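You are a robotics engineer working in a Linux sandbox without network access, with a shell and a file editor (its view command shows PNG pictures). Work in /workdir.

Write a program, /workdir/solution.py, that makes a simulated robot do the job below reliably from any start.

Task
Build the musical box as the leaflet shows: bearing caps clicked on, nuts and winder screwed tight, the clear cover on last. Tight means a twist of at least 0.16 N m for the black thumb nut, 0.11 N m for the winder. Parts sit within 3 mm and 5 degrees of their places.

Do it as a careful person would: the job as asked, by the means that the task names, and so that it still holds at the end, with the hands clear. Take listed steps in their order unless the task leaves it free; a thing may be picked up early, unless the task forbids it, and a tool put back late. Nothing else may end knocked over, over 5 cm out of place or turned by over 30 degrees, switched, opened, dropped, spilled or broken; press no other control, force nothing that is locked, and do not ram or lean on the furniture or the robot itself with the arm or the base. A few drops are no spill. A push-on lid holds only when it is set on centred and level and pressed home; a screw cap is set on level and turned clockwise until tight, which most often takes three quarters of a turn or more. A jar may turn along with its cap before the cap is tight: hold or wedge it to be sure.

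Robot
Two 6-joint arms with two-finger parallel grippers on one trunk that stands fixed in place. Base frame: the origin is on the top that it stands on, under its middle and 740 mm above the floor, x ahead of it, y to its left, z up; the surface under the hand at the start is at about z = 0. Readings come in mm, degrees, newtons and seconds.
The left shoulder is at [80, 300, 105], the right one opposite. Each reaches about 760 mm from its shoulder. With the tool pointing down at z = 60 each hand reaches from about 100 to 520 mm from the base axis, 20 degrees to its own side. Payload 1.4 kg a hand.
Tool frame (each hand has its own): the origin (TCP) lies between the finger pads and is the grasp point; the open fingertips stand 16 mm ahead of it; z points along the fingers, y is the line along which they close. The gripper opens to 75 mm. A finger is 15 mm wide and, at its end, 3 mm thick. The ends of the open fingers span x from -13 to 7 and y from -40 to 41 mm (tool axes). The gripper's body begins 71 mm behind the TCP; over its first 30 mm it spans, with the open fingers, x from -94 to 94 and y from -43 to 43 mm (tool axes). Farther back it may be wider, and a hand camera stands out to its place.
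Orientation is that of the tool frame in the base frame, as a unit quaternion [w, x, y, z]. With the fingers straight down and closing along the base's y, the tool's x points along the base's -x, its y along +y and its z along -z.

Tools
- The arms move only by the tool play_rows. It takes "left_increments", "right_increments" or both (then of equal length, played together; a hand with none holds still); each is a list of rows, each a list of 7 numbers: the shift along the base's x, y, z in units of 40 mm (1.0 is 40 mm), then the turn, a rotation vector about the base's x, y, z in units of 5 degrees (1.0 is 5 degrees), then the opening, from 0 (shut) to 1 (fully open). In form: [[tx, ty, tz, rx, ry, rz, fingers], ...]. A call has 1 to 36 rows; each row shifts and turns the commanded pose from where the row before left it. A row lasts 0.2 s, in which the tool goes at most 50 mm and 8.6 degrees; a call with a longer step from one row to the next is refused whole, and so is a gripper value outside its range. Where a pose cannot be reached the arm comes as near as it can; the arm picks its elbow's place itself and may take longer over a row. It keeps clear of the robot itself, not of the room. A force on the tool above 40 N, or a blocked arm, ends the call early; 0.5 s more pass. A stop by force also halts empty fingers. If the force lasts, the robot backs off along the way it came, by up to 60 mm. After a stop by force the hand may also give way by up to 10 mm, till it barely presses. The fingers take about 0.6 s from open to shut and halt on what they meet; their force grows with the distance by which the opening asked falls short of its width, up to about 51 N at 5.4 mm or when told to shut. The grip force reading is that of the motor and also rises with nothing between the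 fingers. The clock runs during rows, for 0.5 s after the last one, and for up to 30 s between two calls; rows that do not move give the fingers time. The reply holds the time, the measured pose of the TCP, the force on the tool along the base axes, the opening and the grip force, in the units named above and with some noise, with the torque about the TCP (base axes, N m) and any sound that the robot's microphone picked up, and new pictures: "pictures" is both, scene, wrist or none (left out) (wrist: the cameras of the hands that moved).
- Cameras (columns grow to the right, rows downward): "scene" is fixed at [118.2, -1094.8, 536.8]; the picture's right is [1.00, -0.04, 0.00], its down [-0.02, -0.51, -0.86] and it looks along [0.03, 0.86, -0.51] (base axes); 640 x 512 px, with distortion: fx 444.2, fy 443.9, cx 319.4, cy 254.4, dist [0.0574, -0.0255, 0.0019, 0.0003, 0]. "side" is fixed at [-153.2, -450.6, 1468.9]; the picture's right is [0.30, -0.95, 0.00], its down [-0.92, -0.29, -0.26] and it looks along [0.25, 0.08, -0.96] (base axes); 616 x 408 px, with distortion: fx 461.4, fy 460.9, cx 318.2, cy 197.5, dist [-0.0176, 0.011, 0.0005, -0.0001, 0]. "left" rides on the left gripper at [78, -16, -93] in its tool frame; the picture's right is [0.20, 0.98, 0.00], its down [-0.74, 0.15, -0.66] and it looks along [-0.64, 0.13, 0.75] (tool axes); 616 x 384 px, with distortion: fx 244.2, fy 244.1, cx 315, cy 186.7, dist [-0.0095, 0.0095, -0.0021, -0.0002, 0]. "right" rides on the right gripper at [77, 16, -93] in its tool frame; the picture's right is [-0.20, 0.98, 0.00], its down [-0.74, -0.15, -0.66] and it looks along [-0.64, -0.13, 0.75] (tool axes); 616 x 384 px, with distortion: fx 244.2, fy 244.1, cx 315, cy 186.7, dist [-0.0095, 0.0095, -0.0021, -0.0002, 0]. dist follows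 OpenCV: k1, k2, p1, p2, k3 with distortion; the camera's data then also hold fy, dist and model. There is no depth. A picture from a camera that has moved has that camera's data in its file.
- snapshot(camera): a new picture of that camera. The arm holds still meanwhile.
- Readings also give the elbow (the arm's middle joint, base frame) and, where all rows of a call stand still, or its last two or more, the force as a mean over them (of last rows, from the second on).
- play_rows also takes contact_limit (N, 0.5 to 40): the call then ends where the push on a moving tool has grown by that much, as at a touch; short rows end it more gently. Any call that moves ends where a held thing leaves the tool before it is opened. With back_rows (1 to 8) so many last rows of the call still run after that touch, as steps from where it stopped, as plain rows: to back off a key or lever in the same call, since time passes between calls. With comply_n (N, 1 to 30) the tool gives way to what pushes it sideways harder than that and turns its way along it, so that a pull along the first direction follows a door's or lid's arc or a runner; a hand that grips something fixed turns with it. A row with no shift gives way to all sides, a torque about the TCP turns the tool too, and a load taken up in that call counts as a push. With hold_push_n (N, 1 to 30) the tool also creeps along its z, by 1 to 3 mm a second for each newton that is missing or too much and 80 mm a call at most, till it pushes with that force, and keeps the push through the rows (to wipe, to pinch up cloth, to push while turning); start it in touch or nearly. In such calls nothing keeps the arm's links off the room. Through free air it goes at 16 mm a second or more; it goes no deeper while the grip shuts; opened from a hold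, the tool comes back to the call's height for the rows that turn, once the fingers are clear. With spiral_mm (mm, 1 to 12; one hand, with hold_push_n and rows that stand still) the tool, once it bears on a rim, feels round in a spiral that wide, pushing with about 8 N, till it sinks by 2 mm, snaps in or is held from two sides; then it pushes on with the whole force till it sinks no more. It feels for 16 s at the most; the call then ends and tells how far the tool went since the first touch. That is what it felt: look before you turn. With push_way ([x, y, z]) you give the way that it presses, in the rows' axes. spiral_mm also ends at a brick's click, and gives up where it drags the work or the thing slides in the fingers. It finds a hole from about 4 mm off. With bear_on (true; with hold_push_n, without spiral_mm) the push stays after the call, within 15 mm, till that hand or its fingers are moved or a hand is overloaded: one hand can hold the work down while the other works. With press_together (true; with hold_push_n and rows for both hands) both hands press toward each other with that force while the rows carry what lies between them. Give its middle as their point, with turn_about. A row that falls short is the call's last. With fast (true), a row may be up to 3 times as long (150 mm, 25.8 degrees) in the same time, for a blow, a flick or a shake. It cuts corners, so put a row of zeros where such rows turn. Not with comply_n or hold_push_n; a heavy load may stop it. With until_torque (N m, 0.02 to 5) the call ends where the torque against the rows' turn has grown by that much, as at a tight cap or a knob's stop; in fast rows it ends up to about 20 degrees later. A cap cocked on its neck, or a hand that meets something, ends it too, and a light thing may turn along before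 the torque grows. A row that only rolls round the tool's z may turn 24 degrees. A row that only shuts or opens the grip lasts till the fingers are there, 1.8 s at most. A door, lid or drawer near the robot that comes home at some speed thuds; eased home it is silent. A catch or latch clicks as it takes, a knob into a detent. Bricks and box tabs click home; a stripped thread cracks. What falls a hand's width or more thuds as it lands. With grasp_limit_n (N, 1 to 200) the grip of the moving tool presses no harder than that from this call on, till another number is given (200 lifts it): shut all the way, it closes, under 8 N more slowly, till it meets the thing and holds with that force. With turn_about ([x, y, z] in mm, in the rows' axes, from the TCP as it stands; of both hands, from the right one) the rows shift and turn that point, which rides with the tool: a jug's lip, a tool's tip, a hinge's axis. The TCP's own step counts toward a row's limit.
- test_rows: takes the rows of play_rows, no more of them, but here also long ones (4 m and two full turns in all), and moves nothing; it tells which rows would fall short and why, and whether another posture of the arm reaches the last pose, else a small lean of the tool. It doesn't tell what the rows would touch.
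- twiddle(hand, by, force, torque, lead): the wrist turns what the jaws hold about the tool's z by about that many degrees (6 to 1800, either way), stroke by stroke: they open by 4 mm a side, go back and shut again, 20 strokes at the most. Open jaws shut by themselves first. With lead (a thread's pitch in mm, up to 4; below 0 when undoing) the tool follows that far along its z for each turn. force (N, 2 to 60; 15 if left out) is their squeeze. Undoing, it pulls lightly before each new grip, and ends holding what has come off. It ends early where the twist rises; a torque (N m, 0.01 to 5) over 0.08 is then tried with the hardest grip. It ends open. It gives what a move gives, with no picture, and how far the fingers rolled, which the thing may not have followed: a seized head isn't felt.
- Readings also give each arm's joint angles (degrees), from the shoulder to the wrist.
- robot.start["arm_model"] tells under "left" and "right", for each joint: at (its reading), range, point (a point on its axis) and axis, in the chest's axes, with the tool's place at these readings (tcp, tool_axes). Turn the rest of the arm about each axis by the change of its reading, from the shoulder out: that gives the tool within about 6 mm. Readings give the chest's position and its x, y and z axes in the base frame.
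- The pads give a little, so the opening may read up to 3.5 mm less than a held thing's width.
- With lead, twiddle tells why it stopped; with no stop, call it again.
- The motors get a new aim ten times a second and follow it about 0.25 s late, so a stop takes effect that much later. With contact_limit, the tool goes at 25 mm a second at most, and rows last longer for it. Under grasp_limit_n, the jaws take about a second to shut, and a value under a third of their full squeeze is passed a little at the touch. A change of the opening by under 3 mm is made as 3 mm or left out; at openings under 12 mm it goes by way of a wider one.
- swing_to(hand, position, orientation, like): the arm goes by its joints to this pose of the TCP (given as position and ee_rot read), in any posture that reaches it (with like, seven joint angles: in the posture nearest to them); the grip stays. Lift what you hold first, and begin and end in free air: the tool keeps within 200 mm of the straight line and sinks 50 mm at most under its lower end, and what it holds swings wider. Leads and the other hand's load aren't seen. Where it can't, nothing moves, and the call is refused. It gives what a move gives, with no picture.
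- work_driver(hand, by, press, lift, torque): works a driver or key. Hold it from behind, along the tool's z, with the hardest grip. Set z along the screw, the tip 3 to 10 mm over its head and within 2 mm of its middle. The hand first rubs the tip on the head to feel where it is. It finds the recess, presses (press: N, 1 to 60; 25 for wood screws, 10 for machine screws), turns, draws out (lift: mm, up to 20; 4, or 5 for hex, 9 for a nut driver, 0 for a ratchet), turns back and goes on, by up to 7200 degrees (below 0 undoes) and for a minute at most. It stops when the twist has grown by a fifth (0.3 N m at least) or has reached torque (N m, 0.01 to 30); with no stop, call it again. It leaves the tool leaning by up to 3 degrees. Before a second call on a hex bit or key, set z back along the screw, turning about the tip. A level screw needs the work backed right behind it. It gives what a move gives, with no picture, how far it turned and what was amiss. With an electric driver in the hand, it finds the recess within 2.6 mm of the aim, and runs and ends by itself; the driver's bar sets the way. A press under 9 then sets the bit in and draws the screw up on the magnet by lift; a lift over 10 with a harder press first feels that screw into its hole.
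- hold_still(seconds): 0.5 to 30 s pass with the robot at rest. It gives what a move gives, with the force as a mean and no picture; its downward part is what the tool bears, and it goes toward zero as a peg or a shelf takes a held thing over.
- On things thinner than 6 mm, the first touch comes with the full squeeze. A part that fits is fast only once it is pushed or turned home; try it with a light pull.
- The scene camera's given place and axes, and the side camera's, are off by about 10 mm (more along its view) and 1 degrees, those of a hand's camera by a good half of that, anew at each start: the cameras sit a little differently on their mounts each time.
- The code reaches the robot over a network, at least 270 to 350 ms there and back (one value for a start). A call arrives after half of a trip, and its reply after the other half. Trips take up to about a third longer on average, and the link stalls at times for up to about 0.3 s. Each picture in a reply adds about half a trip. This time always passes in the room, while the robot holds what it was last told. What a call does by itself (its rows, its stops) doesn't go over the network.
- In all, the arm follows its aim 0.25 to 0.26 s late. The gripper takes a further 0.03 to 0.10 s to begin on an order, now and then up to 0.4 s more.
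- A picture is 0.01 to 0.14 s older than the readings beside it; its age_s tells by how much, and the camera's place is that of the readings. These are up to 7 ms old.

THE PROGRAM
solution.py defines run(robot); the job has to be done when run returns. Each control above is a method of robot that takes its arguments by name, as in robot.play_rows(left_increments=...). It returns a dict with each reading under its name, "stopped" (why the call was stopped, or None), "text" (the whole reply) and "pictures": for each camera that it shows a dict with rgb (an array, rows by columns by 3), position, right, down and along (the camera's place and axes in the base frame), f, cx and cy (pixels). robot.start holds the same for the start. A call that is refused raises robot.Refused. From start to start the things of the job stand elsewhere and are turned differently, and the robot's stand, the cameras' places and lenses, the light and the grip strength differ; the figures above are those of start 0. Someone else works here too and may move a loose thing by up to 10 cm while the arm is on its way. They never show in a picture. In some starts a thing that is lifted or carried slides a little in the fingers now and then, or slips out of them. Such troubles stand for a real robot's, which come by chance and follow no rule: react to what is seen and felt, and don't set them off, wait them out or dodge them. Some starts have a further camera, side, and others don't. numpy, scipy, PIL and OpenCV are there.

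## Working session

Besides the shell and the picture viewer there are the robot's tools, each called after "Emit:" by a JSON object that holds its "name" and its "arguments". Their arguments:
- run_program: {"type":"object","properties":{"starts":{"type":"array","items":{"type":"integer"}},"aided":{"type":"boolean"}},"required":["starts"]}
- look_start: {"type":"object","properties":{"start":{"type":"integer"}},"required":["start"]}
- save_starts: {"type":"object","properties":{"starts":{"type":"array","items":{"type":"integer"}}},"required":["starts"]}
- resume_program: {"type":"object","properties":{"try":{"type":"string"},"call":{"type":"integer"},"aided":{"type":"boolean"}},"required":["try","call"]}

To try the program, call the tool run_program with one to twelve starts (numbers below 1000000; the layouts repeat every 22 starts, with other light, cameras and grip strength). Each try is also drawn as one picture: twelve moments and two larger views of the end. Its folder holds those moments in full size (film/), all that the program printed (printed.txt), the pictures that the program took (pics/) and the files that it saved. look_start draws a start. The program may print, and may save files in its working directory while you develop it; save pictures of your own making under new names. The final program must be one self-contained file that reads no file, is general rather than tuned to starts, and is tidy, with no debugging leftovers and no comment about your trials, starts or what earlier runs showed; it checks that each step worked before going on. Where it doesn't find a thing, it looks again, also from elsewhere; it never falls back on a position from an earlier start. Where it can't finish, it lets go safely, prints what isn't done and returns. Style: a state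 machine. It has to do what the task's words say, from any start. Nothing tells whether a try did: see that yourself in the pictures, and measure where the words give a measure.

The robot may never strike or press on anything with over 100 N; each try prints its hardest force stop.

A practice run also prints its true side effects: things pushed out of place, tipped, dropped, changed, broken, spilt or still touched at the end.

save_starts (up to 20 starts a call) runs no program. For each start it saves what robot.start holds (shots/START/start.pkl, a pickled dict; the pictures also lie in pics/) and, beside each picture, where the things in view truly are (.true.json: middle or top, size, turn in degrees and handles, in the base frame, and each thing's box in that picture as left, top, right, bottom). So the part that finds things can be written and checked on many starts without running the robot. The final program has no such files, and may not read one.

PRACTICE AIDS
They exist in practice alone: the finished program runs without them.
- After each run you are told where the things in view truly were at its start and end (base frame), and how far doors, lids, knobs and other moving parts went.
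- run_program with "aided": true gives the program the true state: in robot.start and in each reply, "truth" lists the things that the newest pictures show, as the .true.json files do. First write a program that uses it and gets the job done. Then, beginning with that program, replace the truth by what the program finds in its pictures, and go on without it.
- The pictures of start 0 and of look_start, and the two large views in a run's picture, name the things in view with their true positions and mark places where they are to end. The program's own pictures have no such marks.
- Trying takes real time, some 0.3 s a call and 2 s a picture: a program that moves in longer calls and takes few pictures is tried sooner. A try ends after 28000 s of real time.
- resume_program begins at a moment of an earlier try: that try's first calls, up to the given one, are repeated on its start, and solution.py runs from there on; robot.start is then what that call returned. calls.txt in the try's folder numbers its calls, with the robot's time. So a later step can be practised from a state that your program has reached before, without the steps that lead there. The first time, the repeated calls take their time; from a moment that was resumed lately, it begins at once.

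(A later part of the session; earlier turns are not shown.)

```bash
cd /workdir && wc -l src/* && cat mk.sh && cat src/a_geom.py src/b_shape.py
```

```text
  151 src/a_geom.py
   90 src/b_shape.py
  190 src/c_models.py
   17 src/cam.py
  233 src/d_vision.py
  204 src/e_belief.py
   34 src/edge.py
   33 src/exp0.py
  114 src/f_arm.py
  341 src/g_plan.py
  211 src/h_find.py
   93 src/i_skills.py
   59 src/kin.py
   72 src/shape.py
 1842 total
#!/bin/sh
cat src/[a-y]_*.py "$@" > devsol.py
printf 'import sys\nsys.path.insert(0, "/workdir")\nfrom devsol import run\n' > solution.py
import itertools
import math

import cv2
import numpy as np
from scipy.spatial import ConvexHull
from scipy.spatial.transform import Rotation

# ---------------------------------------------------------------- geometry (mm, degrees)

X, Y, Z = np.eye(3)
DOWN = np.diag([-1.0, 1.0, -1.0])


def spin(vector):
    return Rotation.from_rotvec(np.asarray(vector, float), degrees=True).as_matrix()


def spin_of(R):
    return Rotation.from_matrix(R).as_rotvec(degrees=True)


def about(axis, angle):
    c, s = math.cos(math.radians(angle)), math.sin(math.radians(angle))
    i, j = (axis + 1) % 3, (axis + 2) % 3
    R = np.eye(3)
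    R[i, i], R[i, j], R[j, i], R[j, j] = c, -s, s, c
    return R


def pose(R=None, p=(0, 0, 0)):
    T = np.eye(4)
    T[:3, 3] = p
    if R is not None:
        T[:3, :3] = R
    return T


def shift(x=0.0, y=0.0, z=0.0):
    return pose(None, (x, y, z))


def flat(x, y, z, yaw):
    return pose(about(2, yaw), (x, y, z))


def raised(T, height):
    return shift(z=height) @ T


def turn(axis, angle):
    return pose(about(axis, angle))


def inv(T):
    return pose(T[:3, :3].T, -T[:3, :3].T @ T[:3, 3])


def apply(T, points):
    return np.asarray(points, float) @ T[:3, :3].T + T[:3, 3]


def lowest(T, points):
    points = apply(T, points)
    return points[np.argmin(points[:, 2])]


def twist(six):
    return pose(spin(six[3:]), six[:3])


def twist_of(T):
    return np.r_[T[:3, 3], spin_of(T[:3, :3])]


def adjoint(T):
    """Carries a small twist from the frame T into the frame that T is given in."""
    A = np.zeros((6, 6))
    A[:3, :3] = A[3:, 3:] = T[:3, :3]
    A[:3, 3:] = np.cross(T[:3, 3], T[:3, :3].T).T * math.pi / 180
    return A


def bearing(v):
    return math.degrees(math.atan2(v[1], v[0]))


def wrap(angle):
    return (angle + 180) % 360 - 180


def angle_between(a, b):
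    return math.degrees(math.atan2(np.linalg.norm(np.cross(a, b)), np.dot(a, b)))


def apart(a, b):
    """How many mm and how many degrees two poses are apart."""
    return float(np.linalg.norm(b[:3, 3] - a[:3, 3])), float(np.linalg.norm(spin_of(b[:3, :3] @ a[:3, :3].T)))


def facing(yaw, pitch=0.0):
    """Tool axes: camera behind when looking along yaw, fingers leaning forward by pitch."""
    return about(2, yaw) @ about(1, -pitch) @ DOWN


# ---------------------------------------------------------------- kinematics

JOINT_RANGE = np.array([[-148, 173], [-88, 118], [2, 175], [-88, 88], [2, 178], [-118, 118]], float)
COLUMN = np.array([60.0, -300.0, 105.0])
SHOULDER, UPPER_ARM, FOREARM, WRIST, HAND = 20.0, 264.0, (-60.0, 0.0, 245.0), 74.0, (-44.0, 0.0, -166.0)


def mirrored(T, side):
    """The left arm (side -1) is the mirror image of the right one (side 1)."""
    m = np.array([1.0, side, 1.0, 1.0])
    return T * np.outer(m, m)


def links(q, side):
    """The frames behind the six joints, and the tool's."""
    steps = [pose(about(2, q[0]), COLUMN), pose(about(1, q[1]), (SHOULDER, 0, 0)), pose(about(1, q[2]), (0, 0, UPPER_ARM)),
             pose(about(1, q[3] - 180), FOREARM), pose(about(0, 90 - q[4]), (0, 0, -WRIST)), pose(about(2, -q[5])),
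             pose(DOWN, HAND)]
    frames, T = [], np.eye(4)
    for step in steps:
        T = T @ step
        frames.append(mirrored(T, side))
    return frames


def joints_for(T, side):
    """The joint angles that put the tool at T (one pose or an array of them); NaN where it is out of reach."""
    T = mirrored(T, side)
    x, y, z = np.moveaxis(T[..., :3, :] @ (HAND[0], 0, HAND[2], 1) - COLUMN, -1, 0)
    q0 = np.arctan2(y, x)
    cos, sin = np.cos(q0)[..., None], np.sin(q0)[..., None]
    out, across = cos * T[..., 0, :] + sin * T[..., 1, :], cos * T[..., 1, :] - sin * T[..., 0, :]
    swing, roll = np.arcsin(np.clip(across[..., 2], -1, 1)), np.arctan2(across[..., 0], across[..., 1])
    pitch = np.arctan2(out[..., 2], -T[..., 2, 2])
    r, h = np.hypot(x, y) - SHOULDER - WRIST * np.sin(pitch), z + WRIST * np.cos(pitch)
    forearm = math.hypot(FOREARM[0], FOREARM[2])
    c = (r * r + h * h - UPPER_ARM ** 2 - forearm ** 2) / (2 * UPPER_ARM * forearm)
    bend = np.where(np.abs(c) < 1, np.arccos(np.clip(c, -1, 1)), np.nan)
    q1 = math.pi / 2 - np.arctan2(h, r) - np.arctan2(forearm * np.sin(bend), UPPER_ARM + forearm * c)
    q2 = bend + math.atan2(-FOREARM[0], FOREARM[2])
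    return wrap(np.degrees(np.stack([q0, q1, q2, math.pi - q1 - q2 - pitch, math.pi / 2 - swing, roll], -1)))


def leeway(q):
    """Degrees that the joints have left to their nearest limit."""
    return np.nan_to_num(np.minimum(q - JOINT_RANGE[:, 0], JOINT_RANGE[:, 1] - q).min(-1), nan=-99.0)


# ---------------------------------------------------------------- solid models

def box(x0, x1, y0, y1, z0, z1):
    return np.array([[x, y, z] for x in (x0, x1) for y in (y0, y1) for z in (z0, z1)], float)


def slab(half_x, half_y, z0, z1):
    return box(-half_x, half_x, -half_y, half_y, z0, z1)


def lathe(profile, x=0.0, y=0.0):
    """Corners of a convex body turned about z; profile holds (radius, z) pairs."""
    a = np.arange(24) * math.pi / 12
    return np.vstack([np.c_[x + 1.004 * r * np.cos(a), y + 1.004 * r * np.sin(a), 0 * a + z] for r, z in profile])


def rod(radius, z0, z1, x=0.0, y=0.0):
    return lathe([(radius, z0), (radius, z1)], x, y)


def prism(outline, y0, y1):
    """Corners of an outline in the x-z plane, drawn out along y."""
    return np.array([[x, y, z] for x, z in outline for y in (y0, y1)], float)


class Shape:
    """A union of convex solids, each with a colour, and points strewn along its edges.

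    holes are (x, y, z, radius) of round openings in faces that look up; glass is one more solid, which doesn't show."""

    def __init__(self, solids, holes=(), step=1.5, glass=None):
        self.solids = [np.asarray(corners, float) for _, corners in solids]
        self.colours = [colour for colour, _ in solids]
        planes, self.first, edges = [], [], []
        for k, v in enumerate(self.solids + ([] if glass is None else [glass])):
            hull = ConvexHull(v)
            eq = hull.equations
            self.first.append(len(planes))
            planes += list(eq[np.unique(np.round(eq, 4) + 0.0, axis=0, return_index=True)[1]])
            for i, (corners, neighbours) in enumerate(zip(hull.simplices, hull.neighbors)):
                for c, j in enumerate(neighbours):
                    cos = eq[i, :3] @ eq[j, :3]
                    if j > i and cos < 0.99999 and v is not glass:
                        edges.append((v[corners[c - 1]], v[corners[c - 2]], eq[i, :3], eq[j, :3], cos < 0.93, k))
        for k, (x, y, z, radius) in enumerate(holes):
            v = lathe([(radius, z)], x, y)[::2]
            edges += [(v[i - 1], v[i], Z, Z, True, len(solids) + k) for i in range(len(v))]
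        rows = []
        for a, b, n1, n2, crease, k in edges:
            length = np.linalg.norm(b - a)
            count = max(1, round(length / max(step, length / 30)))
            weight = min(1.0, length / count / step)
            rows += [np.r_[a + (b - a) * (i + 0.5) / count, (b - a) / length, n1, n2, crease, weight, k] for i in range(count)]
        rows = np.array(rows)
        self.points, self.tangents, self.normals = rows[:, 0:3], rows[:, 3:6], (rows[:, 6:9], rows[:, 9:12])
        self.crease, self.weights, self.owner = rows[:, 12] > 0, rows[:, 13], rows[:, 14].astype(int)
        self.colours = np.array(self.colours + [""] * len(holes))
        self.planes = np.array(planes, np.float32)
        self.corners = np.vstack(self.solids)
        self.bounds = np.array([self.corners.min(0), self.corners.max(0)])
        self.centre = self.bounds.mean(0)
        self.radius = float(np.linalg.norm(self.corners - self.centre, axis=1).max())
        probes = np.vstack([self.corners, self.points])
        self.probes = probes[np.unique(np.round(probes / 2.5), axis=0, return_index=True)[1]]

    def distances(self, points):
        """A lower bound of each point's distance from each solid, negative inside it."""
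        return np.maximum.reduceat(np.float32(points) @ self.planes[:, :3].T + self.planes[:, 3], self.first, axis=1)

    def distance(self, points):
        return self.distances(points).min(1)

    def hides(self, points, eye, slack):
        """Which of the points the shape, shrunk by slack, hides from the eye."""
        at_point = np.float32(points) @ self.planes[:, :3].T + (self.planes[:, 3] + np.float32(slack))
        change = at_point - (self.planes[:, :3] @ np.float32(eye) + self.planes[:, 3] + np.float32(slack))
        change[np.abs(change) < 1e-6] = 1e-6
        t = at_point / change
        enter = np.maximum.reduceat(np.where(change > 0, t, 0), self.first, axis=1)
        leave = np.minimum.reduceat(np.where(change > 0, 1, t), self.first, axis=1)
        return (np.maximum(enter, 0) < np.minimum(leave, 1))[:, :len(self.solids)].any(1)

    def edges_from(self, eye):
        """The edge points that face the eye, and which of them lie on a solid's outline."""
        front = [((eye - self.points) * n).sum(1) > 0 for n in self.normals]
        outline = front[0] != front[1]
        index = np.nonzero(outline | (front[0] & self.crease))[0]
        return index, outline[index]
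```

```bash
cd /workdir && cat src/c_models.py
```

```text
# ---------------------------------------------------------------- the gripper

FINGER = {"a": (7.2, -0.5, 13.6), "b": (7.3, 2.5, 14.7), "c": (-4.4, 0.1, 14.9), "d": (-17.2, 0.1, 0.8), "e": (-47.6, 2.2, -32.8),
          "f": (6.7, 3.3, -55.0), "g": (7.3, 7.15, -12.4), "h": (7.1, 22.85, -49.8)}
FINGER_END = np.array([FINGER[k] for k in "abcdg"] + [(-4.4, 2.4, 14.9), (-17.2, 2.6, 0.8), (7.1, 0.6, -12.4), (-28, 0.9, -11.5),
                                                      (5.5, 0, 16.7), (5.5, 2.5, 16.7), (-3, 0, 16.7), (-3, 2.4, 16.7)])
FINGER_ROOT = np.array([FINGER[k] for k in "efgh"] + [(7.1, 0.6, -12.4), (-28, 0.9, -11.5), (-28, 3, -11.5), (-50, 14, -50),
                                                      (8, 25, -62), (8, 3, -62), (-70, 3, -62), (-70, 18, -62)])
FINGER_SHAPES = {s: Shape([("", FINGER_END * (1, s, 1)), ("", FINGER_ROOT * (1, s, 1))], step=5) for s in (1, -1)}
PALM = Shape([("", np.vstack([box(-94, -60, -45, 45, -100, -47), box(-60, 17, -48, 48, -100, -61)]))], step=8)
CAMERA = Shape([("", prism([(17, -75), (17, -133), (76, -133), (101, -100), (93, -80)], -40, 40))], step=8)
PAD, FULL_GAP, FINGER_ROOM = np.array([1.0, 0.0, 10.0]), 75.0, 7.0


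def fingertips(gap):
    return np.vstack([FINGER_END * (1, s, 1) + (0, s * gap / 2, 0) for s in (1, -1)])


def gripper_blockers(gap):
    """The parts of the gripper that hide things from its camera, placed in the tool's frame."""
    return [(FINGER_SHAPES[s], shift(y=s * gap / 2)) for s in (1, -1)] + [(PALM, np.eye(4))]


class FingerLines:
    """The fingers' outlines as their camera sees them when they are wide open."""

    def __init__(self, gap):
        rows = []
        for s in (1, -1):
            for line in ("ab", "ac", "cd", "de", "bg", "gh"):
                a, b = (np.array(FINGER[k]) * (1, s, 1) + (0, s * gap / 2, 0) for k in line)
                length = np.linalg.norm(b - a)
                outward = (1, 0, 1) if line == "ab" else (0, s if line[0] in "bg" else -s, 0)
                count = max(3, int(length / 1.2))
                rows += [np.r_[a + (b - a) * (i + 0.8) / (count + 0.6), (b - a) / length, outward] for i in range(count)]
        rows = np.array(rows)
        self.points, self.tangents, self.normals = rows[:, :3], rows[:, 3:6], (rows[:, 6:], rows[:, 6:])
        self.weights, self.owner, self.colours = np.ones(len(rows)), np.zeros(len(rows), int), np.array([""])
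        self.centre, self.radius = np.zeros(3), -10.0

    def edges_from(self, eye):
        return np.arange(len(self.points)), np.ones(len(self.points), bool)


# ---------------------------------------------------------------- the kit

def pin(radius, z0, z1, place, point):
    return "", lathe([(radius, z0), (radius, z1 - 1.5 * point), (radius - point, z1)], *place)


def axle(radius, x0, x1):
    return rod(radius, x0, x1)[:, [2, 0, 1]]


PLATE_TOP, BLOCK_TOP, STUD_TOP, ARBOR_TOP, POST_TOP, SLOT = 33.9, 52.3, 73.0, 65.1, 64.0, 55.3
STUDS, POSTS = [(-36.25, 27.12), (-36.25, -37.27)], [(22.2, 61.93), (22.2, -68.09)]
ARBOR, BRAKE_PIN, WHEEL_PIN = (-24.25, 90.5), (-22.16, -92.75), (21.26, -92.8)

BASE = Shape([("walnut", slab(75, 130, 2.4, 21.6)),
              ("brass", np.vstack([slab(61.5, 117, 21.6, 29.5), slab(58.5, 114, 21.6, PLATE_TOP)])),
              ("", box(-48.4, -22.3, -55.2, 45.1, PLATE_TOP, BLOCK_TOP)),
              *[pin(2.5, BLOCK_TOP, STUD_TOP, stud, 1.2) for stud in STUDS], pin(3, PLATE_TOP, ARBOR_TOP, ARBOR, 1.2),
              ("", rod(5.1, PLATE_TOP, 35.9, *BRAKE_PIN)), pin(1.5, 35.9, 63.4, BRAKE_PIN, 0.8), pin(1.5, PLATE_TOP, 55.2, WHEEL_PIN, 0.8),
              *[("", box(x - 8.6, x + 8.6, y - 4, y + 4, PLATE_TOP, SLOT)) for x, y in POSTS],
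              *[("", prism([(x + s * u, z) for u, z in ((3.5, SLOT), (8.6, SLOT), (8.6, POST_TOP), (6.85, POST_TOP), (3.5, 60.4))], y - 4, y + 4))
                for x, y in POSTS for s in (1, -1)]])
GEAR = Shape([("black", axle(17.1, 52.6, 58.7))])
CYLINDER = Shape([("brass", axle(13.9, -53.9, 49.4)), ("black", GEAR.corners), ("", axle(4.2, -60, -53.9)),
                  ("steel", axle(2.55, -69.8, -60)), ("steel", axle(2.55, 49.4, 69.8))])
CAP = Shape([("steel", slab(13.5, 5, 12.1, 17.7)), ("steel", box(9.4, 13.5, -5, 5, 0, 12.1)), ("steel", box(-13.5, -9.4, -5, 5, 0, 12.1)),
             ("steel", rod(2.85, 17.7, 21.2))], step=1)
COMB = Shape([("steel", box(-26.8, -3.4, -50, 50, 0, 6)), ("steel", box(-3.4, 27.5, -49.4, 49.4, 4.4, 5.9))],
             [(-15, y, 6, 3.0) for y in (32.1, -32.1)])
BAR = Shape([("copper", slab(8.7, 46, 0, 4))], [(0, y, 4, 3.15) for y in (32.1, -32.1)])
NUT = Shape([("black", rod(6, 0, 4.2)), ("black", rod(11.7, 4.2, 12.8))], [(0, 0, 12.8, 2.6)], step=1)
BARREL = Shape([("", rod(20.7, 0, 3)), ("blue", rod(18.25, 3, 20.7))], [(0, 0, 20.7, 3.35)])
WING = [(0, 15), (7.8, 15), (15.3, 18.9), (15.8, 25.1), (13, 28.8), (9, 28.7), (0, 25.9)]
WINDER = Shape([("steel", rod(5.8, 0, 15))] + [("steel", prism([(s * x, z) for x, z in WING], -1.5, 1.5)) for s in (1, -1)], step=1)
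BRAKE = Shape([("brass", rod(7.5, 0, 2.7)), ("brass", rod(4.5, 2.7, 24)), ("red", slab(15.8, 1.15, 11.3, 23.8))], [(0, 0, 24, 1.6)], step=1)
WHEEL = Shape([("white", rod(16.3, 0, 3.2)), ("white", rod(5.8, 3.2, 18))], [(0, 0, 18, 2.0)], step=1)
COVER = Shape([*[("wire", box(61.7 * s, 65.3 * s, -120, 120, z, z + 2)) for s in (1, -1) for z in (0, 77.5)],
               *[("wire", box(-65.3, 65.3, 116.4 * s, 120 * s, z, z + 2)) for s in (1, -1) for z in (0, 77.5)],
               *[("wire", box(62 * s, 65.3 * s, 116.7 * t, 120 * t, 0, 79.5)) for s in (1, -1) for t in (1, -1)],
               ("", rod(7.5, 79.5, 88.6)), ("white", rod(11.3, 88.6, 99))], step=3, glass=slab(65, 120, 0, 79.5))
COMB_REST = Shape([("pine", slab(50.3, 45, 0, 3)), *[("pine", box(-50.3, 50.3, 14 * s, 22 * s, 3, 14)) for s in (1, -1)]], step=3)
CYLINDER_REST = Shape([("pine", slab(50.5, 22.6, 0, 3)),
                       *[("pine", box(35.7 * s, 45 * s, 12.6 * t, 20.5 * t, 3, 12.5)) for s in (1, -1) for t in (1, -1)]], step=3)
LEAFLET, LEAFLET_WALL = (Shape([("steel", prism([(0, 0), (4, 0), (160, 263), (156, 265)], -half, half))], step=8,
                               glass=prism([(0, 0), (193, 0), (156, 265)], -half, half)) for half in (210, 520))


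def pinch(yaw, pitch, floor, x=0.0, y=0.0):
    """The tool with its pads over (x, y) and the lowest corner of its fingers at the height floor."""
    R = facing(yaw, pitch)
    return pose(R, (x - R[0] @ PAD, y - R[1] @ PAD, floor - (FINGER_END @ R[2]).min()))


class Grip:
    """A way to hold a part: the tool in the part's frame; fitting tells if the part may be set in its place like this.

    width is what the fingers close on, span what they have to pass on their way down."""

    def __init__(self, tool, width, cost=0.0, fitting=True, span=None):
        self.tool, self.width, self.cost, self.fitting, self.span = tool, width, cost, fitting, span or width

    @property
    def opening(self):
        return min(FULL_GAP, self.span + 2 * FINGER_ROOM)


class Kind:
    """A kind of part. twins are the turns that leave it looking the same, rests the ways in which it may be put on the table,
    each with the leans about its x at which it may be let go."""

    def __init__(self, shape, twins, rests, grips):
        self.shape, self.twins, self.rests, self.grips = shape, np.array(twins), rests, grips
        for grip in grips:
            near = apply(inv(grip.tool), shape.probes)
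            near = near[(np.abs(near[:, 0]) < 12) & (near[:, 2] < 28)]
            grip.span = max(grip.width, 2 * np.abs(near[:, 1]).max()) if shape is not COVER else grip.width


def upright_grips(width, floor, yaws, pitches, fitting, place=(0, 0), cost=0.0):
    return [Grip(pinch(yaw, pitch, floor, *place), width, cost + abs(pitch) / 15, abs(pitch) <= fitting) for yaw in yaws for pitch in pitches]


def lying_cap_grips():
    """Across the whole cap, or else along one of its legs."""
    across = [Grip(inv(CAP_LYING) @ pinch(yaw, pitch, 1.5, 0, 1), 27, abs(pitch) / 20, False) for yaw, pitch in SIDEWAYS]
    return across + [Grip(inv(CAP_LYING) @ turn(2, yaw) @ pinch(0, pitch, 1.5, -12.5 if pitch > 0 else 12.5, 1.65 * side), 17.7, 8, False)
                     for yaw, side in ((0, 1), (180, -1)) for pitch in (0, 20, 30, 40, -15, -28)]


def lying_winder_grips():
    """By the socket, which is round, so that the hand may also lean sideways."""
    return [Grip(turn(2, lean) @ inv(WINDER_LYING) @ pinch(yaw, pitch, 1.5 + abs(lean) / 4, 0, 7), 11.6,
                 abs(pitch * yaw / 90 + 15) / 15 + abs(lean) / 2, False) for yaw, pitch in SIDEWAYS for lean in (0, 14, -14)]


ROUND, HALF = [turn(2, a) for a in range(0, 360, 15)], [turn(2, 0), turn(2, 180)]
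STANDING, LEANS = [(np.eye(4), [0])], (0, 10, 20, 30, 40, -12, -25)
CAP_LYING = shift(z=5) @ turn(0, 90) @ shift(z=-10.5)
WINDER_LYING = shift(z=5.8) @ turn(0, 106) @ shift(z=-14.5)
SIDEWAYS = [(yaw, pitch) for yaw in (90, -90) for pitch in (0, 15, 28, 44, -15, -28)]
KINDS = {
    "cylinder": Kind(CYLINDER, [turn(0, a) for a in range(0, 360, 10)], [(shift(z=15.2) @ turn(1, -1.7), [0])],
                     upright_grips(28, -10, (0, 180), (0, 10, 20, -12), 20)),
    "cap": Kind(CAP, HALF, [(np.eye(4), [0, -8, 8, -16, 16]), (CAP_LYING, [0])],
                upright_grips(27, 7, (90,), (0, 15), 15, (0, 2.5)) + upright_grips(27, 5, (90,), (28, -15), 0) + lying_cap_grips()),
    "comb": Kind(COMB, [np.eye(4)], STANDING, upright_grips(54.3, 0.4, (90, -90), (0, 8, -8, 18), 8, (0.35, 0))),
    "bar": Kind(BAR, HALF, STANDING, upright_grips(17.4, -1.8, (90,), (0, 8, -8, 18), 8)
                + upright_grips(17.4, 0.3, (90,), (0, 8, -8), 8, cost=1)),
    "nut": Kind(NUT, ROUND, STANDING, upright_grips(22.5, 3.5, (0,), LEANS, 12)),
    "barrel": Kind(BARREL, ROUND, STANDING, upright_grips(36, 7, (0,), LEANS, 12)),
    "winder": Kind(WINDER, HALF, STANDING, upright_grips(31.6, 13, (90,), (0, 15, -15), 15)),
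    "brake": Kind(BRAKE, HALF, STANDING, upright_grips(9, 9, (0,), LEANS, 12)),
    "wheel": Kind(WHEEL, ROUND, STANDING, upright_grips(11.6, 5.5, (0,), LEANS, 12)),
    "cover": Kind(COVER, HALF, STANDING, upright_grips(22, 85, range(0, 180, 15), (0, 10, 20, 30), 30)),
}
FALLEN_WINDER = Kind(WINDER, HALF, [(WINDER_LYING, [0])], lying_winder_grips())


class Thread:
    """How a part is screwed on: the pitch, the turn after which it feels the same to the fingers, and the twist to reach."""

    def __init__(self, pitch, period, torque):
        self.pitch, self.period, self.torque = pitch, period, torque


class Step:
    """A step of the leaflet. seat is the part's place on the base; from the height entry on, the base guides it;
    drop is how far above its seat the hand may have to leave it."""

    def __init__(self, name, seat, entry, drop=0.0, clicks=False, thread=None):
        self.name, self.seat, self.entry, self.drop, self.clicks, self.thread = name, seat, entry, drop, clicks, thread
        self.seats = [seat @ turn(2, yaw) for yaw in range(0, 180 if name == "winder" else 1, 10)]


STEPS = [Step("cylinder", flat(22.2, -3.07, 57.9, 90), 10),
         *[Step("cap", shift(*post, 51.9), 12.1, 3, clicks=True) for post in POSTS],
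         Step("comb", shift(-21.5, -5.07, BLOCK_TOP), 20.7, 16),
         Step("bar", shift(-36.25, -5.07, 58.3), 14.7, 3),
         *[Step("nut", shift(*stud, 62.3), 10.7, 5.7, thread=Thread(0.8, 45, 0.24)) for stud in STUDS],
         Step("barrel", shift(*ARBOR, PLATE_TOP), 31.2),
         Step("winder", shift(*ARBOR, 55), 10.1, 5, thread=Thread(1.0, 180, 0.17)),
         Step("brake", flat(*BRAKE_PIN, 35.9, 90), 27.5),
         Step("wheel", shift(*WHEEL_PIN, PLATE_TOP), 21.3),
         Step("cover", shift(z=21.6), 65)]
```

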